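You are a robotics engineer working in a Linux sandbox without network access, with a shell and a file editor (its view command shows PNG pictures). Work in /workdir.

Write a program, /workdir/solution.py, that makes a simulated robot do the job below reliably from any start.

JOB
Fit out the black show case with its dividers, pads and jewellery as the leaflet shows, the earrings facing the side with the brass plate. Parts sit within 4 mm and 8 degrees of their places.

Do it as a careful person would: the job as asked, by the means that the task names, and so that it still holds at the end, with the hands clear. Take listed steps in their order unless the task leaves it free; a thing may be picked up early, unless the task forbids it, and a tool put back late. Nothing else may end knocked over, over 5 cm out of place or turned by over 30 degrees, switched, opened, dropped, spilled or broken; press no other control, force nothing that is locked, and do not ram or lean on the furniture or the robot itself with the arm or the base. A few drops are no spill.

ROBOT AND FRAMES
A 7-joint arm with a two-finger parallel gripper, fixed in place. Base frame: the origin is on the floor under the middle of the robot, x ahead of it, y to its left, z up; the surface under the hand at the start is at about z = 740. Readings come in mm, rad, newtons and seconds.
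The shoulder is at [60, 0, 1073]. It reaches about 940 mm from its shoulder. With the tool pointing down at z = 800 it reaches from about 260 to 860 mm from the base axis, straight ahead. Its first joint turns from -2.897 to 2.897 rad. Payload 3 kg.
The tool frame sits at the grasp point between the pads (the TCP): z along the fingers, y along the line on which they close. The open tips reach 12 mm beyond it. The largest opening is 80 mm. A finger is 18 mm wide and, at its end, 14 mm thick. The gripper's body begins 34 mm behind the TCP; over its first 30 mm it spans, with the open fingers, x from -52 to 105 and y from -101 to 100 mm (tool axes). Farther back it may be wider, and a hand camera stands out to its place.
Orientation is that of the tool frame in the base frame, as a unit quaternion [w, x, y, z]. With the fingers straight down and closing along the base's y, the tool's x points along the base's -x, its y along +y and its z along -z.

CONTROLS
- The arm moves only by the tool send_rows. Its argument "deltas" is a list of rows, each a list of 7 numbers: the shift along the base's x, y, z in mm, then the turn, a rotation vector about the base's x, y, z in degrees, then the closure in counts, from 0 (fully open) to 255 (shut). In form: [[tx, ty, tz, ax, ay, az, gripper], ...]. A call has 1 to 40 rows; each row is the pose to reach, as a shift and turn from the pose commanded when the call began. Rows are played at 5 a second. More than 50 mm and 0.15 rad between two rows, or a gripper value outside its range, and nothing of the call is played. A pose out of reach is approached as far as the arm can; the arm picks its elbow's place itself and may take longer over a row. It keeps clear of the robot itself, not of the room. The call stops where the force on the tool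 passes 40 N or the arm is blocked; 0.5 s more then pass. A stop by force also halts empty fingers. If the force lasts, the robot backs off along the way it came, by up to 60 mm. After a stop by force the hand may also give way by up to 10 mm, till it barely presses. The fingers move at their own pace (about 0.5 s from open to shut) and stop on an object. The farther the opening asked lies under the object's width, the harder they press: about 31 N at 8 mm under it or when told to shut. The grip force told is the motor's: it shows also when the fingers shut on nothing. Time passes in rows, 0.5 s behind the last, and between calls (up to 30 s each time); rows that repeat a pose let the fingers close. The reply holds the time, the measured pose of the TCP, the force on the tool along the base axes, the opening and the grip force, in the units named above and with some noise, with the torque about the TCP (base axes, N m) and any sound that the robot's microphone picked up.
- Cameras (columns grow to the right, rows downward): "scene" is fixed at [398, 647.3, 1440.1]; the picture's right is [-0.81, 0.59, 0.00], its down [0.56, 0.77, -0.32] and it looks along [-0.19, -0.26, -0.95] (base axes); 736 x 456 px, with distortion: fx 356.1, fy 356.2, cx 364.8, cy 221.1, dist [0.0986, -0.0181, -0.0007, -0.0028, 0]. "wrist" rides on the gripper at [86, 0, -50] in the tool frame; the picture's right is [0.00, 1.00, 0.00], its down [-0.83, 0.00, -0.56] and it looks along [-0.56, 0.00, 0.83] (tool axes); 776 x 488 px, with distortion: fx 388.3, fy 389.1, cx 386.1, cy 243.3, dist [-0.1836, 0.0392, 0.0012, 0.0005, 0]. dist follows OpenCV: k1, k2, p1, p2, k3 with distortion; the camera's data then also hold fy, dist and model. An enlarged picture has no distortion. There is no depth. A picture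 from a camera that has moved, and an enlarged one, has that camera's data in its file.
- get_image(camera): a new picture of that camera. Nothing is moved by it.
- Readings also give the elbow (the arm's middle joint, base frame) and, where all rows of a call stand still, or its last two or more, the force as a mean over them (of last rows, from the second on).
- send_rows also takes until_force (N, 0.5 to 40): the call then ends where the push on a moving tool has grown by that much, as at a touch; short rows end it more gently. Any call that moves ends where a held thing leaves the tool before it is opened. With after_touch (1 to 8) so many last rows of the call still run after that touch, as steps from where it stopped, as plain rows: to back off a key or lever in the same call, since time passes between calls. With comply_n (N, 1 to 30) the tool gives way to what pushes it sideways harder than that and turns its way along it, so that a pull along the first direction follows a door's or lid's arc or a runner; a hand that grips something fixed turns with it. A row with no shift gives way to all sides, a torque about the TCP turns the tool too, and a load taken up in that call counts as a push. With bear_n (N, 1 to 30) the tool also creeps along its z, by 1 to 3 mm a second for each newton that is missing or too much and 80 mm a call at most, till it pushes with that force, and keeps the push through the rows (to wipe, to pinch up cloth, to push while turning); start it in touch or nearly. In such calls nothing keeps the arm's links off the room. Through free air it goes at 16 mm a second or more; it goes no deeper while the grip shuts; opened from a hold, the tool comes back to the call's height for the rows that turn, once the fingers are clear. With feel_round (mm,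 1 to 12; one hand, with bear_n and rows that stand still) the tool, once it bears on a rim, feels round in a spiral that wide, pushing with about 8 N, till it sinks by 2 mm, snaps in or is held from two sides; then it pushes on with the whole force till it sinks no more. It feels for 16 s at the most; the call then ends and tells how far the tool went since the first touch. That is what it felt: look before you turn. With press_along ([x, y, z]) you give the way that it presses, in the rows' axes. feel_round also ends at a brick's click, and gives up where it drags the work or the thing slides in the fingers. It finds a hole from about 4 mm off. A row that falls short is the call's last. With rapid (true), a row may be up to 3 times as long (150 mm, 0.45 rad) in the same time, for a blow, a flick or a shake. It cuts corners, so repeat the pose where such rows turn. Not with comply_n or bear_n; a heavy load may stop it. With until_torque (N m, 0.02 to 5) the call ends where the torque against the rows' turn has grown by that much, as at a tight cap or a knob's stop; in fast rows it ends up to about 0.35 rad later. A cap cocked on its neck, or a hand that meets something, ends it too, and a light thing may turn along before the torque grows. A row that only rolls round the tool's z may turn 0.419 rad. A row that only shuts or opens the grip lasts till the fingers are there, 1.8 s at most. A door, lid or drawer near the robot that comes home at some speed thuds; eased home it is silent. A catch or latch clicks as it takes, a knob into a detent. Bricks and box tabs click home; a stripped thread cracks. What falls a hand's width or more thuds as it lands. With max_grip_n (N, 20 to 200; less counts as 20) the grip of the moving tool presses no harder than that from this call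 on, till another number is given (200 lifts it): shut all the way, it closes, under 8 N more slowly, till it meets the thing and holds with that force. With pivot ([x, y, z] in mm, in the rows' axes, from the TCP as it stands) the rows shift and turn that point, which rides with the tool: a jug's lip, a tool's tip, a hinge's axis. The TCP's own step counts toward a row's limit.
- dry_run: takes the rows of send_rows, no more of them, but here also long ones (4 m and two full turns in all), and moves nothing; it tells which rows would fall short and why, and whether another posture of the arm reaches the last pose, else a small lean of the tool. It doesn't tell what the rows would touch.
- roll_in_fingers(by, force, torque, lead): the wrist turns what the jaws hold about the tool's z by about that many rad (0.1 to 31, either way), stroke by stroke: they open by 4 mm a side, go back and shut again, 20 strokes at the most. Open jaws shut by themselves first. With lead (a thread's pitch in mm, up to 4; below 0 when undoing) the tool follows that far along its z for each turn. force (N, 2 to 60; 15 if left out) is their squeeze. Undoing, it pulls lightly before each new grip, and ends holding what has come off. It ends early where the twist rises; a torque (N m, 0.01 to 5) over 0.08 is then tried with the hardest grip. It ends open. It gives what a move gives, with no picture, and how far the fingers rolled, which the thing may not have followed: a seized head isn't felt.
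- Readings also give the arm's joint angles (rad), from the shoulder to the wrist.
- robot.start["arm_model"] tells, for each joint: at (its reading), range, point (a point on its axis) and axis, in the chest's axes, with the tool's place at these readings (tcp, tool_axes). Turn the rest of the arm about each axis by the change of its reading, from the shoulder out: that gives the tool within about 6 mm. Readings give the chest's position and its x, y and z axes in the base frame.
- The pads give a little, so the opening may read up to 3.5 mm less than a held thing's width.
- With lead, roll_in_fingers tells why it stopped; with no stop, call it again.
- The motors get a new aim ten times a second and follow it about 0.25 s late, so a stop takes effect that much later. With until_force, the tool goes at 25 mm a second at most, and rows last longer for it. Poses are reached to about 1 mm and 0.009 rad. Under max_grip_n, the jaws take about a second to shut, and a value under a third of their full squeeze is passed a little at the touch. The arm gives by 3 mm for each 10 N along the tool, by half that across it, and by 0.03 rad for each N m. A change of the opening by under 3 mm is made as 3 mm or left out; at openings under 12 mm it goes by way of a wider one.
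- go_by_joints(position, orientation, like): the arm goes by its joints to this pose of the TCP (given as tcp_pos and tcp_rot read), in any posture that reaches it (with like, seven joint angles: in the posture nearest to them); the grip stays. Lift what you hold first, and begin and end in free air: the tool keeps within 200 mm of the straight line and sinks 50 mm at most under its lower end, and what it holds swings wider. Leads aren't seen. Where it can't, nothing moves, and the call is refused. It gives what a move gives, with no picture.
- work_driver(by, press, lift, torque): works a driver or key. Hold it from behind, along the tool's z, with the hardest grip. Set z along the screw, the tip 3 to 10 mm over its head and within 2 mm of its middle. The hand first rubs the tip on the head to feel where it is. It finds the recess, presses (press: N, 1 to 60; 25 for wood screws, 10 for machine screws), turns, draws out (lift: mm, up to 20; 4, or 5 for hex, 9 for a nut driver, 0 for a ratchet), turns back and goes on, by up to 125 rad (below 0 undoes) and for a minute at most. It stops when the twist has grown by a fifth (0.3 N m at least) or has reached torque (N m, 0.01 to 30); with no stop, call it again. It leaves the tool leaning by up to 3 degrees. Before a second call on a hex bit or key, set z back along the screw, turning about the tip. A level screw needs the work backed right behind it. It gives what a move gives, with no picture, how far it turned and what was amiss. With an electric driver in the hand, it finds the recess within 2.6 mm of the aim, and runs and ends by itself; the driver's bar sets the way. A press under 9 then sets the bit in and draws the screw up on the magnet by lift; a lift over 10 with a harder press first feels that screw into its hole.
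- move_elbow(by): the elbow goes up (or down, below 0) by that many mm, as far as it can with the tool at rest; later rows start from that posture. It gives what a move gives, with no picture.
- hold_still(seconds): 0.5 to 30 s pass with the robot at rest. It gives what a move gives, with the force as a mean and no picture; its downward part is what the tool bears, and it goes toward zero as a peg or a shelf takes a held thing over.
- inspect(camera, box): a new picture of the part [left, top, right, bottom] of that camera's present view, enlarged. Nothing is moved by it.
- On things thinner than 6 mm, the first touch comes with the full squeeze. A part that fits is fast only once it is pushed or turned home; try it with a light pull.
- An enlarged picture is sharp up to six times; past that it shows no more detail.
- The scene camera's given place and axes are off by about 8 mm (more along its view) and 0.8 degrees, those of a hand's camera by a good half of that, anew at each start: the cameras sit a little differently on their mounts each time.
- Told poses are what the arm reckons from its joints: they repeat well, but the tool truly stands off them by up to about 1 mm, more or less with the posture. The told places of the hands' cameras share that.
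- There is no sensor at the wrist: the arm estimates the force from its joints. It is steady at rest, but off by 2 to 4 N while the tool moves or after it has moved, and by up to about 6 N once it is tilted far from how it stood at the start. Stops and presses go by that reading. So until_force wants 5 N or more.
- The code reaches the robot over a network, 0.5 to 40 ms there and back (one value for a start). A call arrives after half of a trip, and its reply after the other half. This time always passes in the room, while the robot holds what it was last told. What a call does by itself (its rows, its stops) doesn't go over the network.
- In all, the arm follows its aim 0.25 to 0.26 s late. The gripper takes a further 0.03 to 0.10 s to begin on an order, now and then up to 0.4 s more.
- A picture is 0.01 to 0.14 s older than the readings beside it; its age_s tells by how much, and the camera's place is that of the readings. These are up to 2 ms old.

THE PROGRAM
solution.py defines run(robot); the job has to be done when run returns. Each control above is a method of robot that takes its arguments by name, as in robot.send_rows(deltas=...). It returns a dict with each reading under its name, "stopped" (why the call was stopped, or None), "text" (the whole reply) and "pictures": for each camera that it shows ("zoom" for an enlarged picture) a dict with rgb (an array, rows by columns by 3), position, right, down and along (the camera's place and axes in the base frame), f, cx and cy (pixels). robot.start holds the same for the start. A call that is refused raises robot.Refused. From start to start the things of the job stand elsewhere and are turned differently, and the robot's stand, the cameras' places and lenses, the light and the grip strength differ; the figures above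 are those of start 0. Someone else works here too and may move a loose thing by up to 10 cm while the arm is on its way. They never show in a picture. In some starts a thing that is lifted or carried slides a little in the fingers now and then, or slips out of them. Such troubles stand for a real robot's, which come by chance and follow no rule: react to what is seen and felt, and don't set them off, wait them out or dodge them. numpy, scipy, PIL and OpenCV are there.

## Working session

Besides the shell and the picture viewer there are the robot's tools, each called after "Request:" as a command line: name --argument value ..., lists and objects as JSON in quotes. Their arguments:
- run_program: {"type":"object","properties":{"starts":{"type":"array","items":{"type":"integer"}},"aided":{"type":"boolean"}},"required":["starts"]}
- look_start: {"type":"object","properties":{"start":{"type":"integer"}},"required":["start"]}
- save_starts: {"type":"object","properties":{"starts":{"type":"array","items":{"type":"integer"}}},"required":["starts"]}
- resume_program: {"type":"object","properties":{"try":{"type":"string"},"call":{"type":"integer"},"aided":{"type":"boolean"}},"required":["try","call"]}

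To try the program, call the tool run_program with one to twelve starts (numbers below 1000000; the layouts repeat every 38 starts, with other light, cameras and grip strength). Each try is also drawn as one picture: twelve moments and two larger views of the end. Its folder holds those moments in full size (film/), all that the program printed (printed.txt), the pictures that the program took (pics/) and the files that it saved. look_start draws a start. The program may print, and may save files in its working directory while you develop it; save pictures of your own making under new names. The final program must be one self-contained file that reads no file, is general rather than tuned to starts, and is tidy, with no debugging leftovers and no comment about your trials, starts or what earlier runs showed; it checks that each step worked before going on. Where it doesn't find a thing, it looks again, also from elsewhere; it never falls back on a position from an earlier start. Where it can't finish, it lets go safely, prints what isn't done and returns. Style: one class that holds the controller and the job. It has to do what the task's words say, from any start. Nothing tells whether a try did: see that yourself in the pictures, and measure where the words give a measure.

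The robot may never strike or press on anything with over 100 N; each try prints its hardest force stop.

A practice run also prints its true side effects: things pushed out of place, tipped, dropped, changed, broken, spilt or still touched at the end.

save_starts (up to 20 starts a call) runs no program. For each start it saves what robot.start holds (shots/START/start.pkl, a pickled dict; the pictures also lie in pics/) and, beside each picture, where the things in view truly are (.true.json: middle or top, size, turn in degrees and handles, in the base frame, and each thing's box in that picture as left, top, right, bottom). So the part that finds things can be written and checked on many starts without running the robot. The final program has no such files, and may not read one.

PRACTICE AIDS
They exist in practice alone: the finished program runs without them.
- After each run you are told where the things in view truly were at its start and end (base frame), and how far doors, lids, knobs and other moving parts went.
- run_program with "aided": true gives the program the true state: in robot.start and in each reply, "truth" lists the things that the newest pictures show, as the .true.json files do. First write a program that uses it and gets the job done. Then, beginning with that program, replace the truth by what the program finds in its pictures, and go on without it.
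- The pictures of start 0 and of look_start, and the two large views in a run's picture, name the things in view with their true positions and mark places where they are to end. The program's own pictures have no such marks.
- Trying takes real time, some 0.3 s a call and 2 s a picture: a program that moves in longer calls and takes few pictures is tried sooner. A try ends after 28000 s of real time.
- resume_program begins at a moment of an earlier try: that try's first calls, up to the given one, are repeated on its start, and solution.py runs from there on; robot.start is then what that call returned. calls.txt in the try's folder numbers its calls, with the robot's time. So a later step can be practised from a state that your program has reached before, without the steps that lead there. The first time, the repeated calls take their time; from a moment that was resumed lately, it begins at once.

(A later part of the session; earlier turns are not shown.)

```bash
cd /workdir; cat src/c_arm.py
```

```text
# ---------------------------------------------------------------- the controller and the job

def thing(form, colour=None):
    """Something on the table; seat is its pose in the case's axes once it has been put in."""
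    name = form.kind if colour in (None, form.kind) else f"{colour} {form.kind}"
    return SimpleNamespace(name=name, form=form, colour=colour, pose=None, seat=None)


class ShowCaseFitter:
    """Moves the arm, keeps track of the things on the table and does the job."""

    def __init__(self, robot):
        self.robot = robot
        self.grip = 0
        self.note(robot.start)
        self.aim = self.tool
        picture = robot.start["pictures"]["wrist"]
        self.told_mount = inverse(self.tool) @ pose_of(picture["position"], self.camera_axes(picture))
        self.mount = self.told_mount
        model = robot.start["arm_model"]
        self.shoulder = np.add(robot.start["chest position"], model["point"][1])
        low, high = model["range"][6]
        self.yaw_range = (-high + 0.1, -low - 0.1)

        self.table_z, self.middle = TABLE_Z, None
        self.facing = heading(self.tool[:3, 3] - self.shoulder)
        self.case, self.board, self.leaflet = thing(CASE), thing(BOARD, "cloth"), thing(LEAFLET)
        self.divider_holder, self.card_holder = thing(DIVIDER_HOLDER, "wood"), thing(CARD_HOLDER, "wood")
        self.parts = [thing(step.form, step.colour) for step in STEPS]
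        self.things = [self.case, self.board, self.leaflet, self.divider_holder, self.card_holder, *self.parts]
        self.held = self.hold = self.gripped = None
        self.holder_home = None

    # ------------------------------------------------------------ readings

    def note(self, reply):
        w, x, y, z = reply["tcp_rot"]
        self.tool = pose_of(reply["tcp_pos"], Rotation.from_quat([x, y, z, w]).as_matrix())
        self.force = np.array(reply["force"], float)
        self.opening = reply["grip_width"]
        self.stopped = reply["stopped"]

    @staticmethod
    def camera_axes(picture):
        axes = np.array([picture["right"], picture["down"], picture["along"]]).T
        return Rotation.from_matrix(axes).as_matrix()

    def look(self):
        """A picture of the hand camera, with the arm at rest."""
        self.note(self.robot.hold_still(seconds=0.5))
        picture = self.robot.get_image(camera="wrist")["pictures"]["wrist"]
        # The camera's axes are told more finely than the tool's.
        self.tool = pose_of(self.tool[:3, 3], self.camera_axes(picture) @ self.told_mount[:3, :3].T)
        image = picture["rgb"].astype(np.float32) / 255
        return SimpleNamespace(
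            image=image, field=edge_field(image, 0.8), tool=self.tool, camera=self.tool @ self.mount,
            focal=np.array([picture["f"], picture.get("fy", picture["f"])]),
            centre=np.array([picture["cx"], picture["cy"]]), dist=picture.get("dist", np.zeros(5)), places={},
            fingers=[placed(box(*corners), self.tool, 1.2) for corners in finger_boxes(self.opening)])

    # ------------------------------------------------------------ reach and clearance

    def lean_and_yaw(self, pose):
        """Splits the tool's turn; the yaw is unwrapped the way the last joint can go."""
        lean = swing(-UP, pose[:3, 2])
        middle = heading(pose[:3, 3] - self.shoulder) + np.mean(self.yaw_range)
        yaw = heading((turn(-lean) @ pose[:3, :3] @ TOOL_DOWN)[:, 0])
        return lean, middle + (yaw - middle + np.pi) % (2 * np.pi) - np.pi

    def stretch(self, pose):
        """The distance from the shoulder to the wrist."""
        arm = pose[:3, 3] - 207 * pose[:3, 2] - self.shoulder
        along = arm @ pose[:3, 2]
        return np.hypot(np.linalg.norm(arm - along * pose[:3, 2]) - 88, along)

    def in_reach(self, pose):
        yaw = self.lean_and_yaw(pose)[1] - heading(pose[:3, 3] - self.shoulder)
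        return 195 < self.stretch(pose) < 710 and self.yaw_range[0] < yaw < self.yaw_range[1]

    def reaches(self, *poses):
        """Asks the arm whether it can go through these poses."""
        path = [pose for start, end in zip((self.aim, *poses), poses)
                for pose in self.between(start, end, 300, 0.8)]
        try:
            return "fall short" not in self.robot.dry_run(deltas=self.rows(path))["text"]
        except self.robot.Refused:
            return False

    def solids(self, without=(), grow=0.0):
        """What is known to stand in the room, less these things and the one in the hand."""
        return [placed(solid, item.pose, grow) for item in self.things
                if item.pose is not None and not any(item is other for other in (self.held, *without))
                for solid in item.form.solids]

    def room(self, poses, points, without=()):
        """How far points that ride with the tool stay clear of everything at these poses."""
        points = np.vstack([carry(pose, points) for pose in poses])
        return min(gap(points, self.solids(without)), points[:, 2].min() - self.table_z)

    def hand_points(self):
        load = [carry(self.hold, self.held.form.edges[:, :3])] if self.held else []
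        return np.vstack([HAND_BODY, finger_points(self.opening)[::3], *load])

    # ------------------------------------------------------------ motion

    def between(self, start, end, step=45.0, angle=0.14):
        """Poses along a straight line, as far apart as two rows may be."""
        (lean0, yaw0), (lean1, yaw1) = self.lean_and_yaw(start), self.lean_and_yaw(end)
        shift = end[:3, 3] - start[:3, 3]
        count = np.ceil(max(np.linalg.norm(shift) / step, 1,
                            (np.linalg.norm(lean1 - lean0) + abs(yaw1 - yaw0)) / angle))
        return [pose_of(start[:3, 3] + k * shift,
                        turn(lean0 + k * (lean1 - lean0)) @ tool_axes(yaw0 + k * (yaw1 - yaw0)))
                for k in np.arange(1, count + 1) / count]

    def rows(self, poses):
        return [[*map(float, pose[:3, 3] - self.aim[:3, 3]),
                 *map(float, turn_vector(pose[:3, :3] @ self.aim[:3, :3].T) / DEG), self.grip]
                for pose in poses]

    def follow(self, poses, **options):
        """Plays the poses as rows and tells whether the arm got to the last one."""
        for first in range(0, len(poses), 40):
            part = poses[first:first + 40]
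            reply = self.robot.send_rows(deltas=self.rows(part), **options)
            self.note(reply)
            self.aim = part[-1]
            if self.stopped or "out of reach" in reply["text"]:
                self.aim = self.tool
                return False
        return True

    def move(self, pose, step=45.0, **options):
        return self.follow(self.between(self.aim, pose, step), **options)

    def rise(self, height, step=10.0):
        return self.move(shifted(self.aim, UP * height), step)

    def open_to(self, opening):
        grip = int(np.clip(round(255 * (1 - opening / 80)), 0, 255))
        if grip != self.grip:
            self.grip = grip
            self.follow([self.aim])

    def travel(self, pose):
        """Goes up, across and down to a pose, as low as the things on the way allow."""
        points, step = self.hand_points(), 35.0 if self.held else 45.0

        def raised(corner, height):
            return shifted(corner, UP * max(0.0, self.table_z + height - carry(corner, points)[:, 2].min()))

        hub = pose_of(self.shoulder * (1, 1, 0) + turn(UP * self.facing) @ (480, 0, self.table_z + 120))
        for hubs, height in product(((), (self.aim, pose)), range(64, 200, 22)):
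            corners = [raised(corner, height) for corner in
                       (self.aim, *[pose_of(hub[:3, 3], end[:3, :3]) for end in hubs], pose)]
            across = [p for start, end in zip(corners, corners[1:]) for p in self.between(start, end, step)]
            needed = min(14, self.room(corners[:1], points) - 1, self.room(corners[-1:], points) - 1)
            if all(map(self.in_reach, across)) and self.room(across, points) > max(needed, 4):
                return self.follow(self.between(self.aim, corners[0], 20) + across
                                   + self.between(corners[-1], pose, 20))
        return False

    def camera_pose(self, target, distance, yaw, slant):
        """The tool's pose that has the camera look at a point, slant off the vertical."""
        axes = tool_axes(yaw, slant - np.arccos(self.mount[2, 2]))
        return pose_of(target - axes @ carry(self.mount, (0, -0.08 * distance, distance)), axes)

    def view_of(self, target, distance, yaws, slants=(30, 38, 46, 54, 62, 20, 10), without=()):
        """A picture of a point from the first of these sides that the hand can get to."""
        for yaw, slant in product(yaws, slants):
            pose = self.camera_pose(np.array(target), distance, yaw, slant * DEG)
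            eye = carry(pose, self.mount[:3, 3])
            if (self.in_reach(pose) and self.room([pose], self.hand_points()) > 14
                    and not hidden(eye, np.array([target]) + 8 * UP, self.solids(without, -1))[0]
                    and self.reaches(pose) and self.travel(pose)):
                return self.look()
        return None
```

```bash
cd /workdir; cat src/d_find.py
```

```text
    # ------------------------------------------------------------ finding things

    def set_case(self, pose):
        self.case.pose = flat(*pose[:2, 3], self.table_z + BOARD_HEIGHT, heading(pose[:3, 0]))
        for part in self.parts:
            if part.seat is not None:
                part.pose = self.case.pose @ part.seat

    def sweep_for_case(self):
        """Looks along the table until the case shows clearly."""
        first, best = np.clip(self.facing, -0.2, 0.8), (None, 0.0)
        for side in first + np.array([0, -0.8, 0.8, -1.6, 1.6]):
            target = turn(UP * side) @ (560, 0, TABLE_Z + 30)
            view = self.view_of(target, 470, [side], (25, 32, 40))
            if view is not None:
                best = max(best, find_case(view), key=lambda fit: fit[1])
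                if best[1] > 0.75:
                    break
        return levelled(best[0]) if best[1] > 0.55 else None

    def measure_case(self):
        """Finds the case and the camera's true place on the hand. Returns the pictures it took."""
        case = self.sweep_for_case()
        if case is None:
            return None
        outward = heading(case[:3, 3] - self.shoulder)
        skew = (heading(case[:3, 0]) - outward + np.pi / 4) % (np.pi / 2) - np.pi / 4
        self.facing, self.middle = outward + (skew if abs(skew) < 25 * DEG else 0), case[:3, 3]
        # Until it is found, the leaflet is taken to stand close behind the case.
        self.leaflet.pose = flat(*case[:2, 3], TABLE_Z, self.facing - np.pi / 2) @ flat(0, 225, 0)
        near = [self.view_of(carry(case, (0, 0, CASE_HEIGHT)), 250, self.facing + np.array(yaws) * DEG, slants)
                for yaws, slants in (((-90, -75, -60), (25, 34)), ((0,), (48, 54, 60)),
                                     ((90, 75), (25, 34)), ((170, 150, 130), (15, 5, 0)))]
        near, overhead = [view for view in near if view is not None], self.survey(SURVEY)
        if len(near) < 2 or len(overhead) < 2:
            return None
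        sightings = [find_case(view, [case])[0] for view in (*near, overhead[0])]
        mount, case, support = calibrate(near + overhead, sightings, self.told_mount)
        if support < 0.7:
            return None
        self.mount, self.case.pose, self.table_z = mount, case, case[2, 3] - BOARD_HEIGHT
        for view in near + overhead:
            view.camera = view.tool @ mount
        return near, overhead

    def find_plate(self, views):
        """Turns the case's axes so that the brass plate is at -y."""
        plate = np.array([(x, -CASE_OUTER[1] - 0.6, z) for x, z in product(range(-20, 21, 4), (12, 15, 18))])
        sides = [self.case.pose, self.case.pose @ flat(0, 0, 0, np.pi)]
        for more in (None, *sides):
            if more is not None:
                yaws = heading(more[:3, 1]) + np.array([0, 25, -25, 50, -50]) * DEG
                view = self.view_of(carry(more, (0, -CASE_OUTER[1], 24)), 150, yaws, (45, 35, 25, 15))
                views = [] if view is None else [view]
            for side in sides:
                facing = [view for view in views if unit(carry(inverse(side), view.camera[:3, 3]) - plate[0])[1] < -0.2]
                colours = colours_at(facing, carry(side, plate), self.solids())
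                if len(colours) > 10 and np.median(tint(colours, "brass")) > 0.5:
                    self.case.pose = side
                    return True
        return False

    def survey(self, places):
        """Pictures from above these places, given from where the case first stood."""
        frame = flat(*self.middle, self.facing - np.pi / 2)
        views = [self.view_of(carry(frame, (x, y, 0)), 400, [self.facing], range(22, 60, 4), self.things)
                 for x, y in places]
        return [view for view in views if view is not None]

    def spot(self, views):
        """Seeks all the missing things in the pictures, the large ones first."""
        finders = {"board": self.find_board, "leaflet": self.find_leaflet, "long": self.find_divider,
                   "short": self.find_divider, "card": self.find_card}
        missing = [item for item in self.things if item.pose is None and item is not self.held]
        for item in sorted(missing, key=lambda item: {"bangle": 1, "ring": 2}.get(item.form.kind, 0)):
            if views and (item is self.board or self.board.pose is not None):
                item.pose = finders.get(item.form.kind, self.find_loose)(item, views)

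    def blockers(self, item):
        return self.solids([item, self.board], 0.3)

    def find_board(self, item, views):
        places = [place for view in views
                  for place in search(view, BOARD, self.table_z, item.colour, 1, self.blockers(item))]
        pose, support = best_fit(views, BOARD, [pose for _, pose in places], (8, 8, 0.3, 0.001, 0.001, 0.02),
                                 (8, 4, 2), self.blockers(item), draws=500)
        return alike(BOARD, pose, flat(0, 0, 0, self.facing - np.pi / 2)) if support > 0.42 else None

    def find_leaflet(self, item, views):
        pose = self.board.pose @ flat(0, BOARD.half[1] + 140, 0)
        for spread, reaches in (((90, 50, 0.5, 0.001, 0.001, 0.3), (32, 16, 8, 4, 2)),
                                ((20, 12, 1, 0.005, 0.001, 0.05), (12, 8, 4, 2))):
            pose, support = best_fit(views, LEAFLET, [pose], spread, reaches, self.blockers(item), draws=4000)
        return pose if support > 0.45 else None

    def find_divider(self, item, views):
        if self.divider_holder.pose is None:
            return None
        slots = [self.divider_holder.pose @ flat(0, y, 5) for y in (-35, 0, 35)]
        slots = [slot for slot in slots if self.is_free(item, slot)]
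        if not slots:
            return None
        pose, support = best_fit(views, item.form, slots, (15, 3, 1, 0.02, 0.003, 0.03), (6, 4, 2),
                                 self.blockers(item), draws=800)
        return pose if support > 0.45 and self.coloured(item, pose, views) else None

    def find_card(self, item, views):
        if self.card_holder.pose is None:
            return None
        head = np.array([(x, 0, z) for x, z in product(range(-22, 23, 4), (52, 56, 60))])
        upright = alike(CARD_HOLDER, self.card_holder.pose, self.board.pose) @ flat(0, 0, 4)
        starts = [upright @ pose_of((x, 0, 0), turn([lean, 0, 0]))
                  for x, lean in product(range(-110, 111, 4), (0.09, -0.09))]
        start = max(starts, key=lambda pose: tint(colours_at(views, carry(pose, head)), item.colour).sum())
        pose, support = best_fit(views, CARD, [start], (4, 1, 1, 0.08, 0.01, 0.02), (6, 4, 2), self.blockers(item))
        if support < 0.4 or not self.coloured(item, pose, views):
            return None
        # Earrings on the side in view hide much of the card's own colour.
        body = colours_at(views, carry(pose, head * (0.8, 1, 2) - 82 * UP), self.blockers(item))
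        bare = len(body) > 10 and tint(body, item.colour).mean() > 0.85
        front_in_view = carry(inverse(pose), views[0].camera[:3, 3])[1] < 0
        return pose @ flat(0, 0, 0, np.pi if bare == front_in_view else 0)

    def find_loose(self, item, views):
        """Tries the most likely places of a thing that lies on the board or near it."""
        form, places, tried = item.form, [], []
        for view in views:
            if form.kind not in view.places:
                view.places[form.kind] = search(view, form, self.table_z + BOARD_HEIGHT,
                                                item.colour if form.turns else None, 6, self.blockers(item))
            places += view.places[form.kind]
        for _, pose in sorted(places, key=lambda place: -place[0]):
            near_board = (np.abs((inverse(self.board.pose) @ pose)[:2, 3]) < BOARD.half + 160).all()
            if (len(tried) < 4 and near_board and self.is_free(item, pose)
                    and all(np.linalg.norm(pose[:2, 3] - other) > 6 for other in tried)):
                tried.append(pose[:2, 3])
                doubt = 15 if form is CARD_HOLDER else 5
                pose, support = max((self.settle(item, pose @ flat(0, 0, 0, yaw), views, doubt)
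                                     for yaw in ((0, np.pi / 2) if form is CREAM else (0,))), key=lambda fit: fit[1])
                if support > 0.35 and self.coloured(item, pose, views):
                    return pose
        return None

    def is_free(self, item, pose):
        """Whether a thing's middle could be there, beside the others that are known."""
        others = [other for other in self.parts + [self.card_holder] if other is not item and other.pose is not None]
        return all((np.abs(carry(inverse(other.pose), pose[:3, 3])[:2]) > other.form.half + 3).any()
                   for other in others)

    def coloured(self, item, pose, views):
        """Whether the pictures show the thing's own colour there."""
        form = item.form
        if form is CARD:
            points = np.array([(x, 0, z) for x, z in product(range(-20, 21, 4), (53, 59))])
        elif form.turns:
            points = form.outline[:, :3] * (*np.maximum(1 - 5 / form.half, 0), 1)
        else:
            rim, bore = np.split(form.outline[:, :3], 2)
            points = np.vstack([(rim + bore) / 2, bore - 3 * UP])
        colours = colours_at(views, carry(pose, points), self.blockers(item))
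        if len(colours) < 5:
            return False
        if form.turns:
            return tint(colours, item.colour).mean() > 0.3
        return item.colour == max(("gold", "silver"), key=lambda metal: tint(colours, metal).mean())

    def resting(self, form, pose):
        """The ways a shape may lie near a pose: on the board, on the table or aslant on the step."""
        board = self.board.pose
        local = carry(inverse(board) @ pose, (0, 0, form.height / 2))[:2]
        axis = (np.abs(local) - BOARD.half).argmax()
        beyond, outward = abs(local[axis]) - BOARD.half[axis], board[:3, axis] * np.sign(local[axis])
        yaw = heading(pose[:3, 0])
        radius = np.abs(outward @ turn(UP * yaw))[:2] @ form.half if form.turns else form.half[0]
        ways = [(BOARD_HEIGHT, 0.0)] * int(beyond < 8) + [(0.0, 0.0)] * int(beyond > radius - 8)
        if -8 < beyond < radius + 10:
            ways += [(BOARD_HEIGHT / k, np.arcsin(BOARD_HEIGHT / (k * radius))) for k in (1.25, 1.7)]
        middle = carry(pose, (0, 0, form.height / 2))[:2]
        poses = []
        for height, slope in ways:
            axes = turn(np.cross(UP, outward) * slope) @ turn(UP * yaw)
            poses.append(pose_of((*(middle - axes[:2, 2] * form.height / 2), self.table_z + height), axes))
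        return poses

    def settle(self, item, pose, views, doubt):
        """Fits a loose thing that lies within about doubt of a pose."""
        form, fits = item.form, []
        twist_doubt = min(doubt, 4) / form.half.max() if form.turns else 1e-3
        for start in self.resting(form, pose):
            level = tilt_of(start) < 0.01
            sway = 0.004 if level else 0.3 * tilt_of(start)
            fit, support = best_fit(views, form, [start], (doubt, doubt, 0.5 if level else 2, sway, sway, twist_doubt),
                                    (8, 4, 2), self.blockers(item), draws=1000 if level else 3000)
            fits.append((fit, support + 0.03 * level))
        return max(fits, key=lambda fit: fit[1])

    def take_stock(self, places):
        """Finds the loose things anew; what doesn't show stays where it was thought to be."""
        views = self.survey(places)
        loose = [item for item in self.things[3:] if item.seat is None and item is not self.held]
        former = [item.pose for item in loose]
        for item in loose:
            item.pose = None
        self.spot(views)
        for item, pose in zip(loose, former):
            if item.pose is None and pose is not None and self.is_free(item, pose):
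                item.pose = pose

    def seek(self, item, last=None):
        """Looks for a missing thing: where it last was, all over the board, then round the board."""
        if last is not None:
            view = self.view_of(last[:3, 3], 380, [self.facing], range(22, 60, 4), self.things)
            self.spot([] if view is None else [view])
        if item.pose is None:
            self.take_stock(SURVEY)
        if item.pose is None:
            self.spot(self.survey(WIDER_SURVEY))
        return item.pose is not None

    def lose(self, item):
        """Forgets where a thing is; with a divider or a card, its holder is in doubt too."""
        for holder, forms in ((self.divider_holder, (LONG, SHORT)), (self.card_holder, (CARD,))):
            if item is holder or any(item.form is form for form in forms):
                for other in self.things:
                    if other is holder or other.seat is None and any(other.form is form for form in forms):
                        other.pose = None
        item.pose = item.seat = None

    def close_view(self, item):
        """A picture of a thing from near by; dividers and cards are seen from their sides."""
        form = item.form
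        yaws = self.facing + np.array([0, -30, 30, -60, 60, 90]) * DEG
        slants = (30, 38, 46, 54, 62, 20)
        if form.half[1] < 3:
            across = heading(alike(LONG, item.pose, flat(0, 0, 0, self.facing - np.pi / 2))[:3, 1])
            yaws, slants = across + np.array([0, -25, 25, 180, -50, 50]) * DEG, (46, 54, 62, 38, 30)
        return self.view_of(carry(item.pose, (0, 0, form.height / 2)), 150 + 1.1 * form.half.max(), yaws, slants,
                            [item] if item.seat is None else self.things)

    def refit(self, item, views, doubt):
        """Measures a thing anew and tells whether it is still about where it was."""
        form = item.form
        if form.half[1] < 3:
            spread = (doubt, doubt / 2, 1, 0.05, 0.005, doubt / 2 / form.half[0])
            pose, support = best_fit(views, form, [item.pose], spread, (8, 4, 2), self.blockers(item))
        else:
            pose, support = self.settle(item, item.pose, views, doubt)
        if support < 0.45 or not self.coloured(item, pose, views[:1]):
            return False
        item.pose = pose
        return True

    def examine(self, item):
        """Measures a thing from near by, seeking it anew if it has gone. Returns the picture."""
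        last = None
        for _ in range(3):
            if item.pose is None and not self.seek(item, last):
                return None
            view = self.close_view(item)
            if view is not None and self.refit(item, [view], 4):
                return view
            last = item.pose
            self.lose(item)
        return None

    def held_solids(self, view):
        return [placed(solid, view.tool @ self.hold, 1.0) for solid in self.held.form.solids] if self.held else []

    def refit_case(self, view, doubt):
        """Measures the case and returns its pose as this view shows it."""
        pose, support = best_fit([view], CASE, [self.case.pose], (doubt, doubt, 1, 0.004, 0.004, doubt / 130),
                                 (5 + doubt, 4, 2), self.blockers(self.case) + self.held_solids(view),
                                 draws=int(400 * doubt))
        if support < 0.55:
            return None
        self.set_case(pose)
        return pose

    def seek_case(self):
        """Finds the case again after it has been moved."""
        for shift in (0, -150, 150):
            target = carry(self.case.pose, (shift, 0, CASE_HEIGHT))
            view = self.view_of(target, 400, [self.facing], range(22, 60, 4), self.things)
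            if view is not None:
                pose, support = find_case(view, [self.case.pose], self.held_solids(view))
                if support > 0.5:
                    self.set_case(alike(CASE, pose, self.case.pose))
                    return self.refit_case(view, 4) is not None
        return False
```

```bash
cd /workdir; cat src/e_job.py
```

```text
    # ------------------------------------------------------------ choosing a grip

    def stance(self, item):
        """The pose in which the jaws take a thing: they set a leaning card or divider upright."""
        return levelled(item.pose) if item.form.half[1] < 3 else item.pose

    def strain(self, pose):
        """What it costs the arm to work at a pose."""
        if not (self.in_reach(pose) and self.in_reach(shifted(pose, 70 * UP))):
            return np.inf
        lean, yaw = self.lean_and_yaw(pose)
        return ((np.linalg.norm(lean) / (16 * DEG)) ** 2 + max(0.0, self.stretch(pose) - 685) ** 2 / 300
                + 0.1 * abs(yaw - heading(pose[:3, 3] - self.shoulder) - 0.5) ** 2)

    def squeeze(self, pose, opening, without):
        """What it costs that the hand comes near other things on its way down to a pose."""
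        way = [shifted(pose, height * UP) for height in (0, 4, 22, 45)]
        fingers = finger_points(opening)
        floor, beside = self.room(way[:1], fingers, without), self.room(way[1:], fingers, without)
        body = self.room(way, HAND_BODY, without) if floor > 0.6 and beside > 1.5 else 0
        return max(0.0, 5.5 - beside) ** 2 / 3 + max(0.0, 16 - body) ** 2 / 25 if body > 6 else np.inf

    def plan(self, item, goals, step=None, along=()):
        """The best grip that serves both where a thing is and at one of the goals.

        With a step, the goals are its seat in the case. along names what moves with the thing.
        """
        known, stance, options = {}, self.stance(item), []

        def rated(rate, pose, *more):
            key = (rate.__name__, (np.round(pose, 3) + 0.0).tobytes(), more[:1])
            if key not in known:
                known[key] = rate(pose, *more)
            return known[key]

        def widest(pose, grip, plays, without):
            openings = [grip.width + 2 * play + 8 * (item.form is CARD) for play in plays]
            return min((rated(self.squeeze, pose, opening, without) + rank / 2, opening)
                       for rank, opening in enumerate(openings))

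        for grip, goal in product(GRIPS[item.form.kind], goals):
            drop = max(step.drop, grip.drop) if step else 0.0
            take, put = stance @ grip.pose, shifted(goal, drop * UP) @ grip.pose
            cost = grip.cost + rated(self.strain, take) + rated(self.strain, put)
            if cost < np.inf:
                options.append(SimpleNamespace(cost=cost + 0.1 * (2 - take[:3, 0] @ put[:3, 0]), grip=grip,
                                               goal=goal, drop=drop, take=take, put=put))
        plans = []
        for plan in sorted(options, key=lambda option: option.cost):
            if len(plans) > 3 and plan.cost > min(other.cost for other in plans) + 1:
                break
            extra, plan.opening = widest(plan.take, plan.grip, (6, 3.5), [item])
            if extra < np.inf:
                more, plan.release = widest(plan.put, plan.grip, (6, 2.5), [item, *along])
                plan.cost += extra + more
                plans += [plan] * int(plan.cost < np.inf)
        for plan in sorted(plans, key=lambda plan: plan.cost)[:12]:
            high_take, high_put = shifted(plan.take, 70 * UP), shifted(plan.put, 70 * UP)
            if self.reaches(high_take, plan.take, high_take, high_put, plan.put):
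                return plan
        return None

    # ------------------------------------------------------------ taking and putting

    def take(self, item, plan, view):
        """Grips a thing that the view has just shown."""
        self.open_to(plan.opening)
        if not self.travel(shifted(plan.take, 42 * UP)):
            return False
        near = self.look()
        if not (self.is_there(item, near) and self.refit(item, [view, near], 1.5)):
            return False
        if not self.move(self.stance(item) @ plan.grip.pose, 5, until_force=7):
            self.rise(45)
            self.take_stock(SURVEY)
            return False
        self.open_to(0)
        if not self.grips(plan):
            self.let_go(plan.opening)
            return False
        self.held = item
        self.hold = self.gripped = inverse(plan.grip.pose)
        return True

    def grips(self, plan):
        """Whether the jaws stand as far apart as the thing is wide."""
        return max(plan.grip.width - 5, 0.4) < self.opening < plan.grip.width + 3.5

    def is_there(self, item, view):
        spread = (1.5, 1.5, 1.5, 0.02, 0.02, 0.02)
        return fit_pose([view], item.form, item.pose, spread, (6, 4, 2), self.blockers(item))[1] > 0.4

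    def let_go(self, opening):
        """Opens a little and goes straight up."""
        if self.held:
            self.held.pose, self.held = self.tool @ self.hold, None
        self.open_to(opening)
        self.rise(45)

    def refit_held(self, view):
        """Measures how the thing sits in the fingers and tells whether it is still there."""
        form = self.held.form
        spin = 0.05 if form.turns == 4 else 0.01
        spreads = (1.5, 0.6, 1.2, 0.012, 0.03, spin), (7, 1, 7, 0.02, 0.25, 4 * spin)
        if form is CARD:
            spreads = (0.5, 0.6, 1.2, 0.02, 0.01, spin), (1, 1, 7, 0.03, 0.02, spin)
        (pose, support), slid = (
            best_fit([view], form, [view.tool @ self.gripped], spread, (8, 4, 2), (), view.tool, draws)
            for spread, draws in zip(spreads, (1000, 6000)))
        self.dev("held", support, slid[1], inverse(view.tool) @ pose @ inverse(self.gripped), inverse(view.tool) @ slid[0] @ inverse(self.gripped))
        if slid[1] > max(support + 0.05, 0.45):
            pose, support = slid
            self.gripped = inverse(view.tool) @ pose
        if support > 0.4:
            self.hold = inverse(view.tool) @ pose
        return support > 0.4

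    def refit_base(self, view, step, doubt):
        """Measures what a part goes into or onto, and returns the pose of the part's seat."""
        case, height = self.refit_case(view, doubt), step.seat[2, 3] - CASE_FLOOR
        if not height:
            return None if case is None else case @ step.seat
        pad = next(part for part in self.parts if part.seat is not None and part.form.half[0] == PAD_HALF
                   and np.hypot(*(part.seat - step.seat)[:2, 3]) < 10)
        pose, support = fit_pose([view], pad.form, pad.pose, (0.7, 0.7, 0.5, 0.003, 0.003, 0.01), (4, 3, 2),
                                 self.blockers(pad) + self.held_solids(view))
        self.dev("pad", support, (inverse(pad.pose) @ pose)[:3, 3])
        if support < 0.45 and case is None:
            return None
        return alike(pad.form, pose if support > 0.45 else pad.pose, self.case.pose) @ flat(0, 0, height)

    def line_up(self, step, spin):
        """Brings the held part to just above the mouth of its seat, measuring both together."""
        item, height, lags = self.held, step.mouth + 4, [np.zeros(6)]
        corners = np.array([(x, y, 0) for x, y in product(*zip(-item.form.half, item.form.half))])
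        if not self.travel(shifted(self.case.pose @ step.seat @ spin, (height + 32) * UP) @ inverse(self.hold)):
            return None
        for attempt in range(9):
            view = self.look()
            if not self.refit_held(view):
                return None
            seat = self.refit_base(view, step, 4 if attempt == 0 else 1)
            if seat is None:
                self.seek_case()
                return None
            now = view.tool @ self.hold
            wanted = shifted(levelled(seat @ spin), height * UP)
            if not item.form.turns:
                wanted = alike(item.form, wanted, now)
            miss = carry(wanted, corners) - carry(now, corners)
            self.dev("miss", (miss @ wanted[:3, :3])[[0, 3]])
            if np.abs(miss[:, :2]).max() < step.play + 0.04 * attempt and np.abs(miss[:, 2]).max() < 1.5:
                break
            # The joints stick: come in the same way each time, and allow for how far the arm lags.
            lag = inverse(view.tool) @ self.aim
            lags += [np.r_[lag[:3, 3], turn_vector(lag)]] * bool(attempt)
            aim = wanted @ inverse(self.hold) @ twist(np.mean(lags, 0))
            aside = pose_of(aim[:3, 3] + turn(UP * heading(aim[:3, 3])) @ (1.5, 2.5, 5), turn(UP * 0.03) @ aim[:3, :3])
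            if not self.follow(self.between(self.aim, aside, 10) + [aside] + [shifted(aim, k * UP) for k in (3, 1.5, 0)]):
                return None
        return seat

    def insert(self, step, plan, seat):
        """Lowers the lined-up part to its seat; where it catches, it is tried a little to each side."""
        def height():
            return (self.tool @ self.hold)[2, 3] - seat[2, 3]

        start, top, end = self.aim, height(), plan.drop or -2.0
        for tries, nudge in enumerate((None, None, (0.8, 0), (-0.8, 0), (0, 0.8), (0, -0.8), (0.8, 0.8), (-0.8, -0.8),
                      (0.8, -0.8), (-0.8, 0.8))):
            levels, line = [height()], shifted(start, seat[:3, :2] @ (nudge or (0, 0)))
            if nudge:
                self.follow([shifted(self.aim, 3 * UP), *[shifted(line, (levels[0] + 3 - top) * UP)] * 2])
                levels = [levels[0] + 2, levels[0] + 1]
            while levels[-1] > end:
                free = end + 5 < levels[-1] < step.mouth - 3 and step.form is not SHORT
                levels.append(max(levels[-1] - (3 if free else 1.2), end))
            self.follow([shifted(line, (level - top) * UP) for level in levels], until_force=6)
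            self.dev("insert", nudge, height(), self.force)
            if not self.grips(plan):
                return False
            if height() < plan.drop + 3 + min(tries, 3):
                return True
        self.move(start, 3)
        return False

    def put_in(self, step, plan):
        """Carries the held part to its seat and leaves it there."""
        spin = inverse(self.case.pose @ step.seat) @ plan.goal
        self.rise(14, 3)
        for _ in range(4):
            seat = self.line_up(step, spin) if self.grips(plan) else None
            if seat is not None and self.insert(step, plan, seat):
                self.let_go(plan.release)
                return True
        self.put_down(plan, plan.take)
        return False

    def put_down(self, plan, pose):
        """Sets the held thing down with the tool at a pose; one that has slipped out is lost."""
        item = self.held
        if self.grips(plan) and self.travel(shifted(pose, 25 * UP)):
            self.move(shifted(pose, -UP), 3, until_force=6)
        held = self.grips(plan)
        self.let_go(plan.opening)
        if not held:
            self.slipped(item)
        return held

    def slipped(self, item):
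        raise RuntimeError("slipped " + item.name)

    def check_seat(self, item, step):
        """Looks at a part that has been put in, and notes its seat if it sits there."""
        goal = alike(item.form, self.case.pose @ step.seat, item.pose)
        item.pose, item.seat = goal, inverse(self.case.pose) @ goal
        view, item.seat = self.close_view(item), None
        if view is None or self.refit_case(view, 3) is None and not self.seek_case():
            return False
        goal = alike(item.form, self.case.pose @ step.seat, goal)
        tips = np.minimum(2 / item.form.half[::-1], 0.05)
        item.pose, support = best_fit([view], item.form, [goal], (1, 1, 2, *tips, 0.02), (6, 4, 2), self.blockers(item))
        middle = (0, 0, item.form.height / 2)
        shift = np.linalg.norm(carry(item.pose, middle) - carry(goal, middle))
        angle = np.linalg.norm(turn_vector(inverse(goal) @ alike(item.form, item.pose, goal)))
        self.dev("seat", carry(inverse(goal), carry(item.pose, middle)) - middle, angle / DEG, support)
        if support < 0.4 or shift > 3.5 or angle > 7 * DEG:
            return False
        item.seat = inverse(self.case.pose) @ goal
        return True

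    # ------------------------------------------------------------ getting at awkward things

    def slide_card_holder(self, shifts):
        """Slides the card holder, with its cards, to the first that can be done of these shifts from its home."""
        holder = self.card_holder
        for _ in range(3):
            view = self.examine(holder)
            if view is None:
                return False
            home = holder.pose if self.holder_home is None else alike(CARD_HOLDER, self.holder_home, holder.pose)
            cards = [part for part in self.parts if part.form is CARD and part.seat is None and part.pose is not None]
            goals = [shifted(home, shift) for shift in shifts]
            plans = (self.plan(holder, [goal], along=cards) for goal in goals if self.is_clear(holder, goal, cards))
            plan = next(filter(None, plans), None)
            if plan is None:
                return False
            if self.take(holder, plan, view):
                self.holder_home, start = home, self.tool
                self.move(plan.put, 8, until_force=12)
                for card in cards:
                    card.pose = self.tool @ inverse(start) @ card.pose
                self.let_go(plan.opening)
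                if np.linalg.norm((holder.pose - plan.goal)[:2, 3]) < 8:
                    return self.examine(holder) is not None
        return False

    def is_clear(self, item, pose, along=()):
        """Whether a thing has room to stand at a pose."""
        points = carry(pose, skin((*-item.form.half, 4), (*item.form.half, 8), 8))
        return gap(points, self.solids([item, self.board, *along])) > 8

    def bring_nearer(self, item, view):
        """Moves a part that no grip serves to an easier place; a card goes with its holder."""
        if item.form is CARD:
            return self.slide_card_holder([-way * self.board.pose[:3, 1] for way in (140, 100, 60)])
        places = [self.board.pose @ flat(x, y, BOARD_HEIGHT) for x, y in product((-260, -150, 150, 260), (-90, 0))]
        goals = [place @ flat(0, 0, 0, yaw * DEG) for place in places if self.is_clear(item, place)
                 for yaw in range(0, 360, 90)]
        plan = self.plan(item, goals)
        if plan is not None and self.take(item, plan, view):
            self.rise(14, 3)
            self.put_down(plan, plan.put)
        return plan is not None

    # ------------------------------------------------------------ the job

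    def choose(self, step):
        """The nearest of the loose parts that suit a step."""
        parts = [part for part in self.parts
                 if part.form is step.form and part.colour == step.colour and part.seat is None]
        return min(parts, key=lambda part: np.inf if part.pose is None
                   else np.hypot(*(part.pose[:3, 3] - self.shoulder)[:2]))

    def goals(self, step):
        count = step.form.turns or len(ALL_ROUND)
        return [self.case.pose @ step.seat @ flat(0, 0, 0, 2 * np.pi * k / count) for k in range(count)]

    def fit_part(self, step):
        item, may_move = self.choose(step), True
        for _ in range(6):
            view = self.examine(item)
            if view is None:
                return False
            plan = self.plan(item, self.goals(step), step)
            if may_move and (plan is None or item.form is CARD and plan.cost > 6):
                may_move = False
                self.bring_nearer(item, view)
            elif plan is None:
                return False
            elif self.take(item, plan, view) and self.put_in(step, plan):
                if self.check_seat(item, step):
                    return True
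                raise RuntimeError("not seated")
        return False

    def prepare(self):
        """Finds the case, its front and the things round it."""
        for _ in range(3):
            views = self.measure_case()
            if views:
                guess, self.leaflet.pose = self.leaflet.pose, None
                self.spot(views[1])
                self.leaflet.pose = guess if self.leaflet.pose is None else self.leaflet.pose
                if self.board.pose is not None and self.find_plate(views[0] + views[1]):
                    return True
        return False

    def do_job(self, first=0):
        for step in STEPS[first:]:
            if not self.fit_part(step):
                return False
        if self.holder_home is not None:
            self.slide_card_holder([np.zeros(3)])
        return True
```

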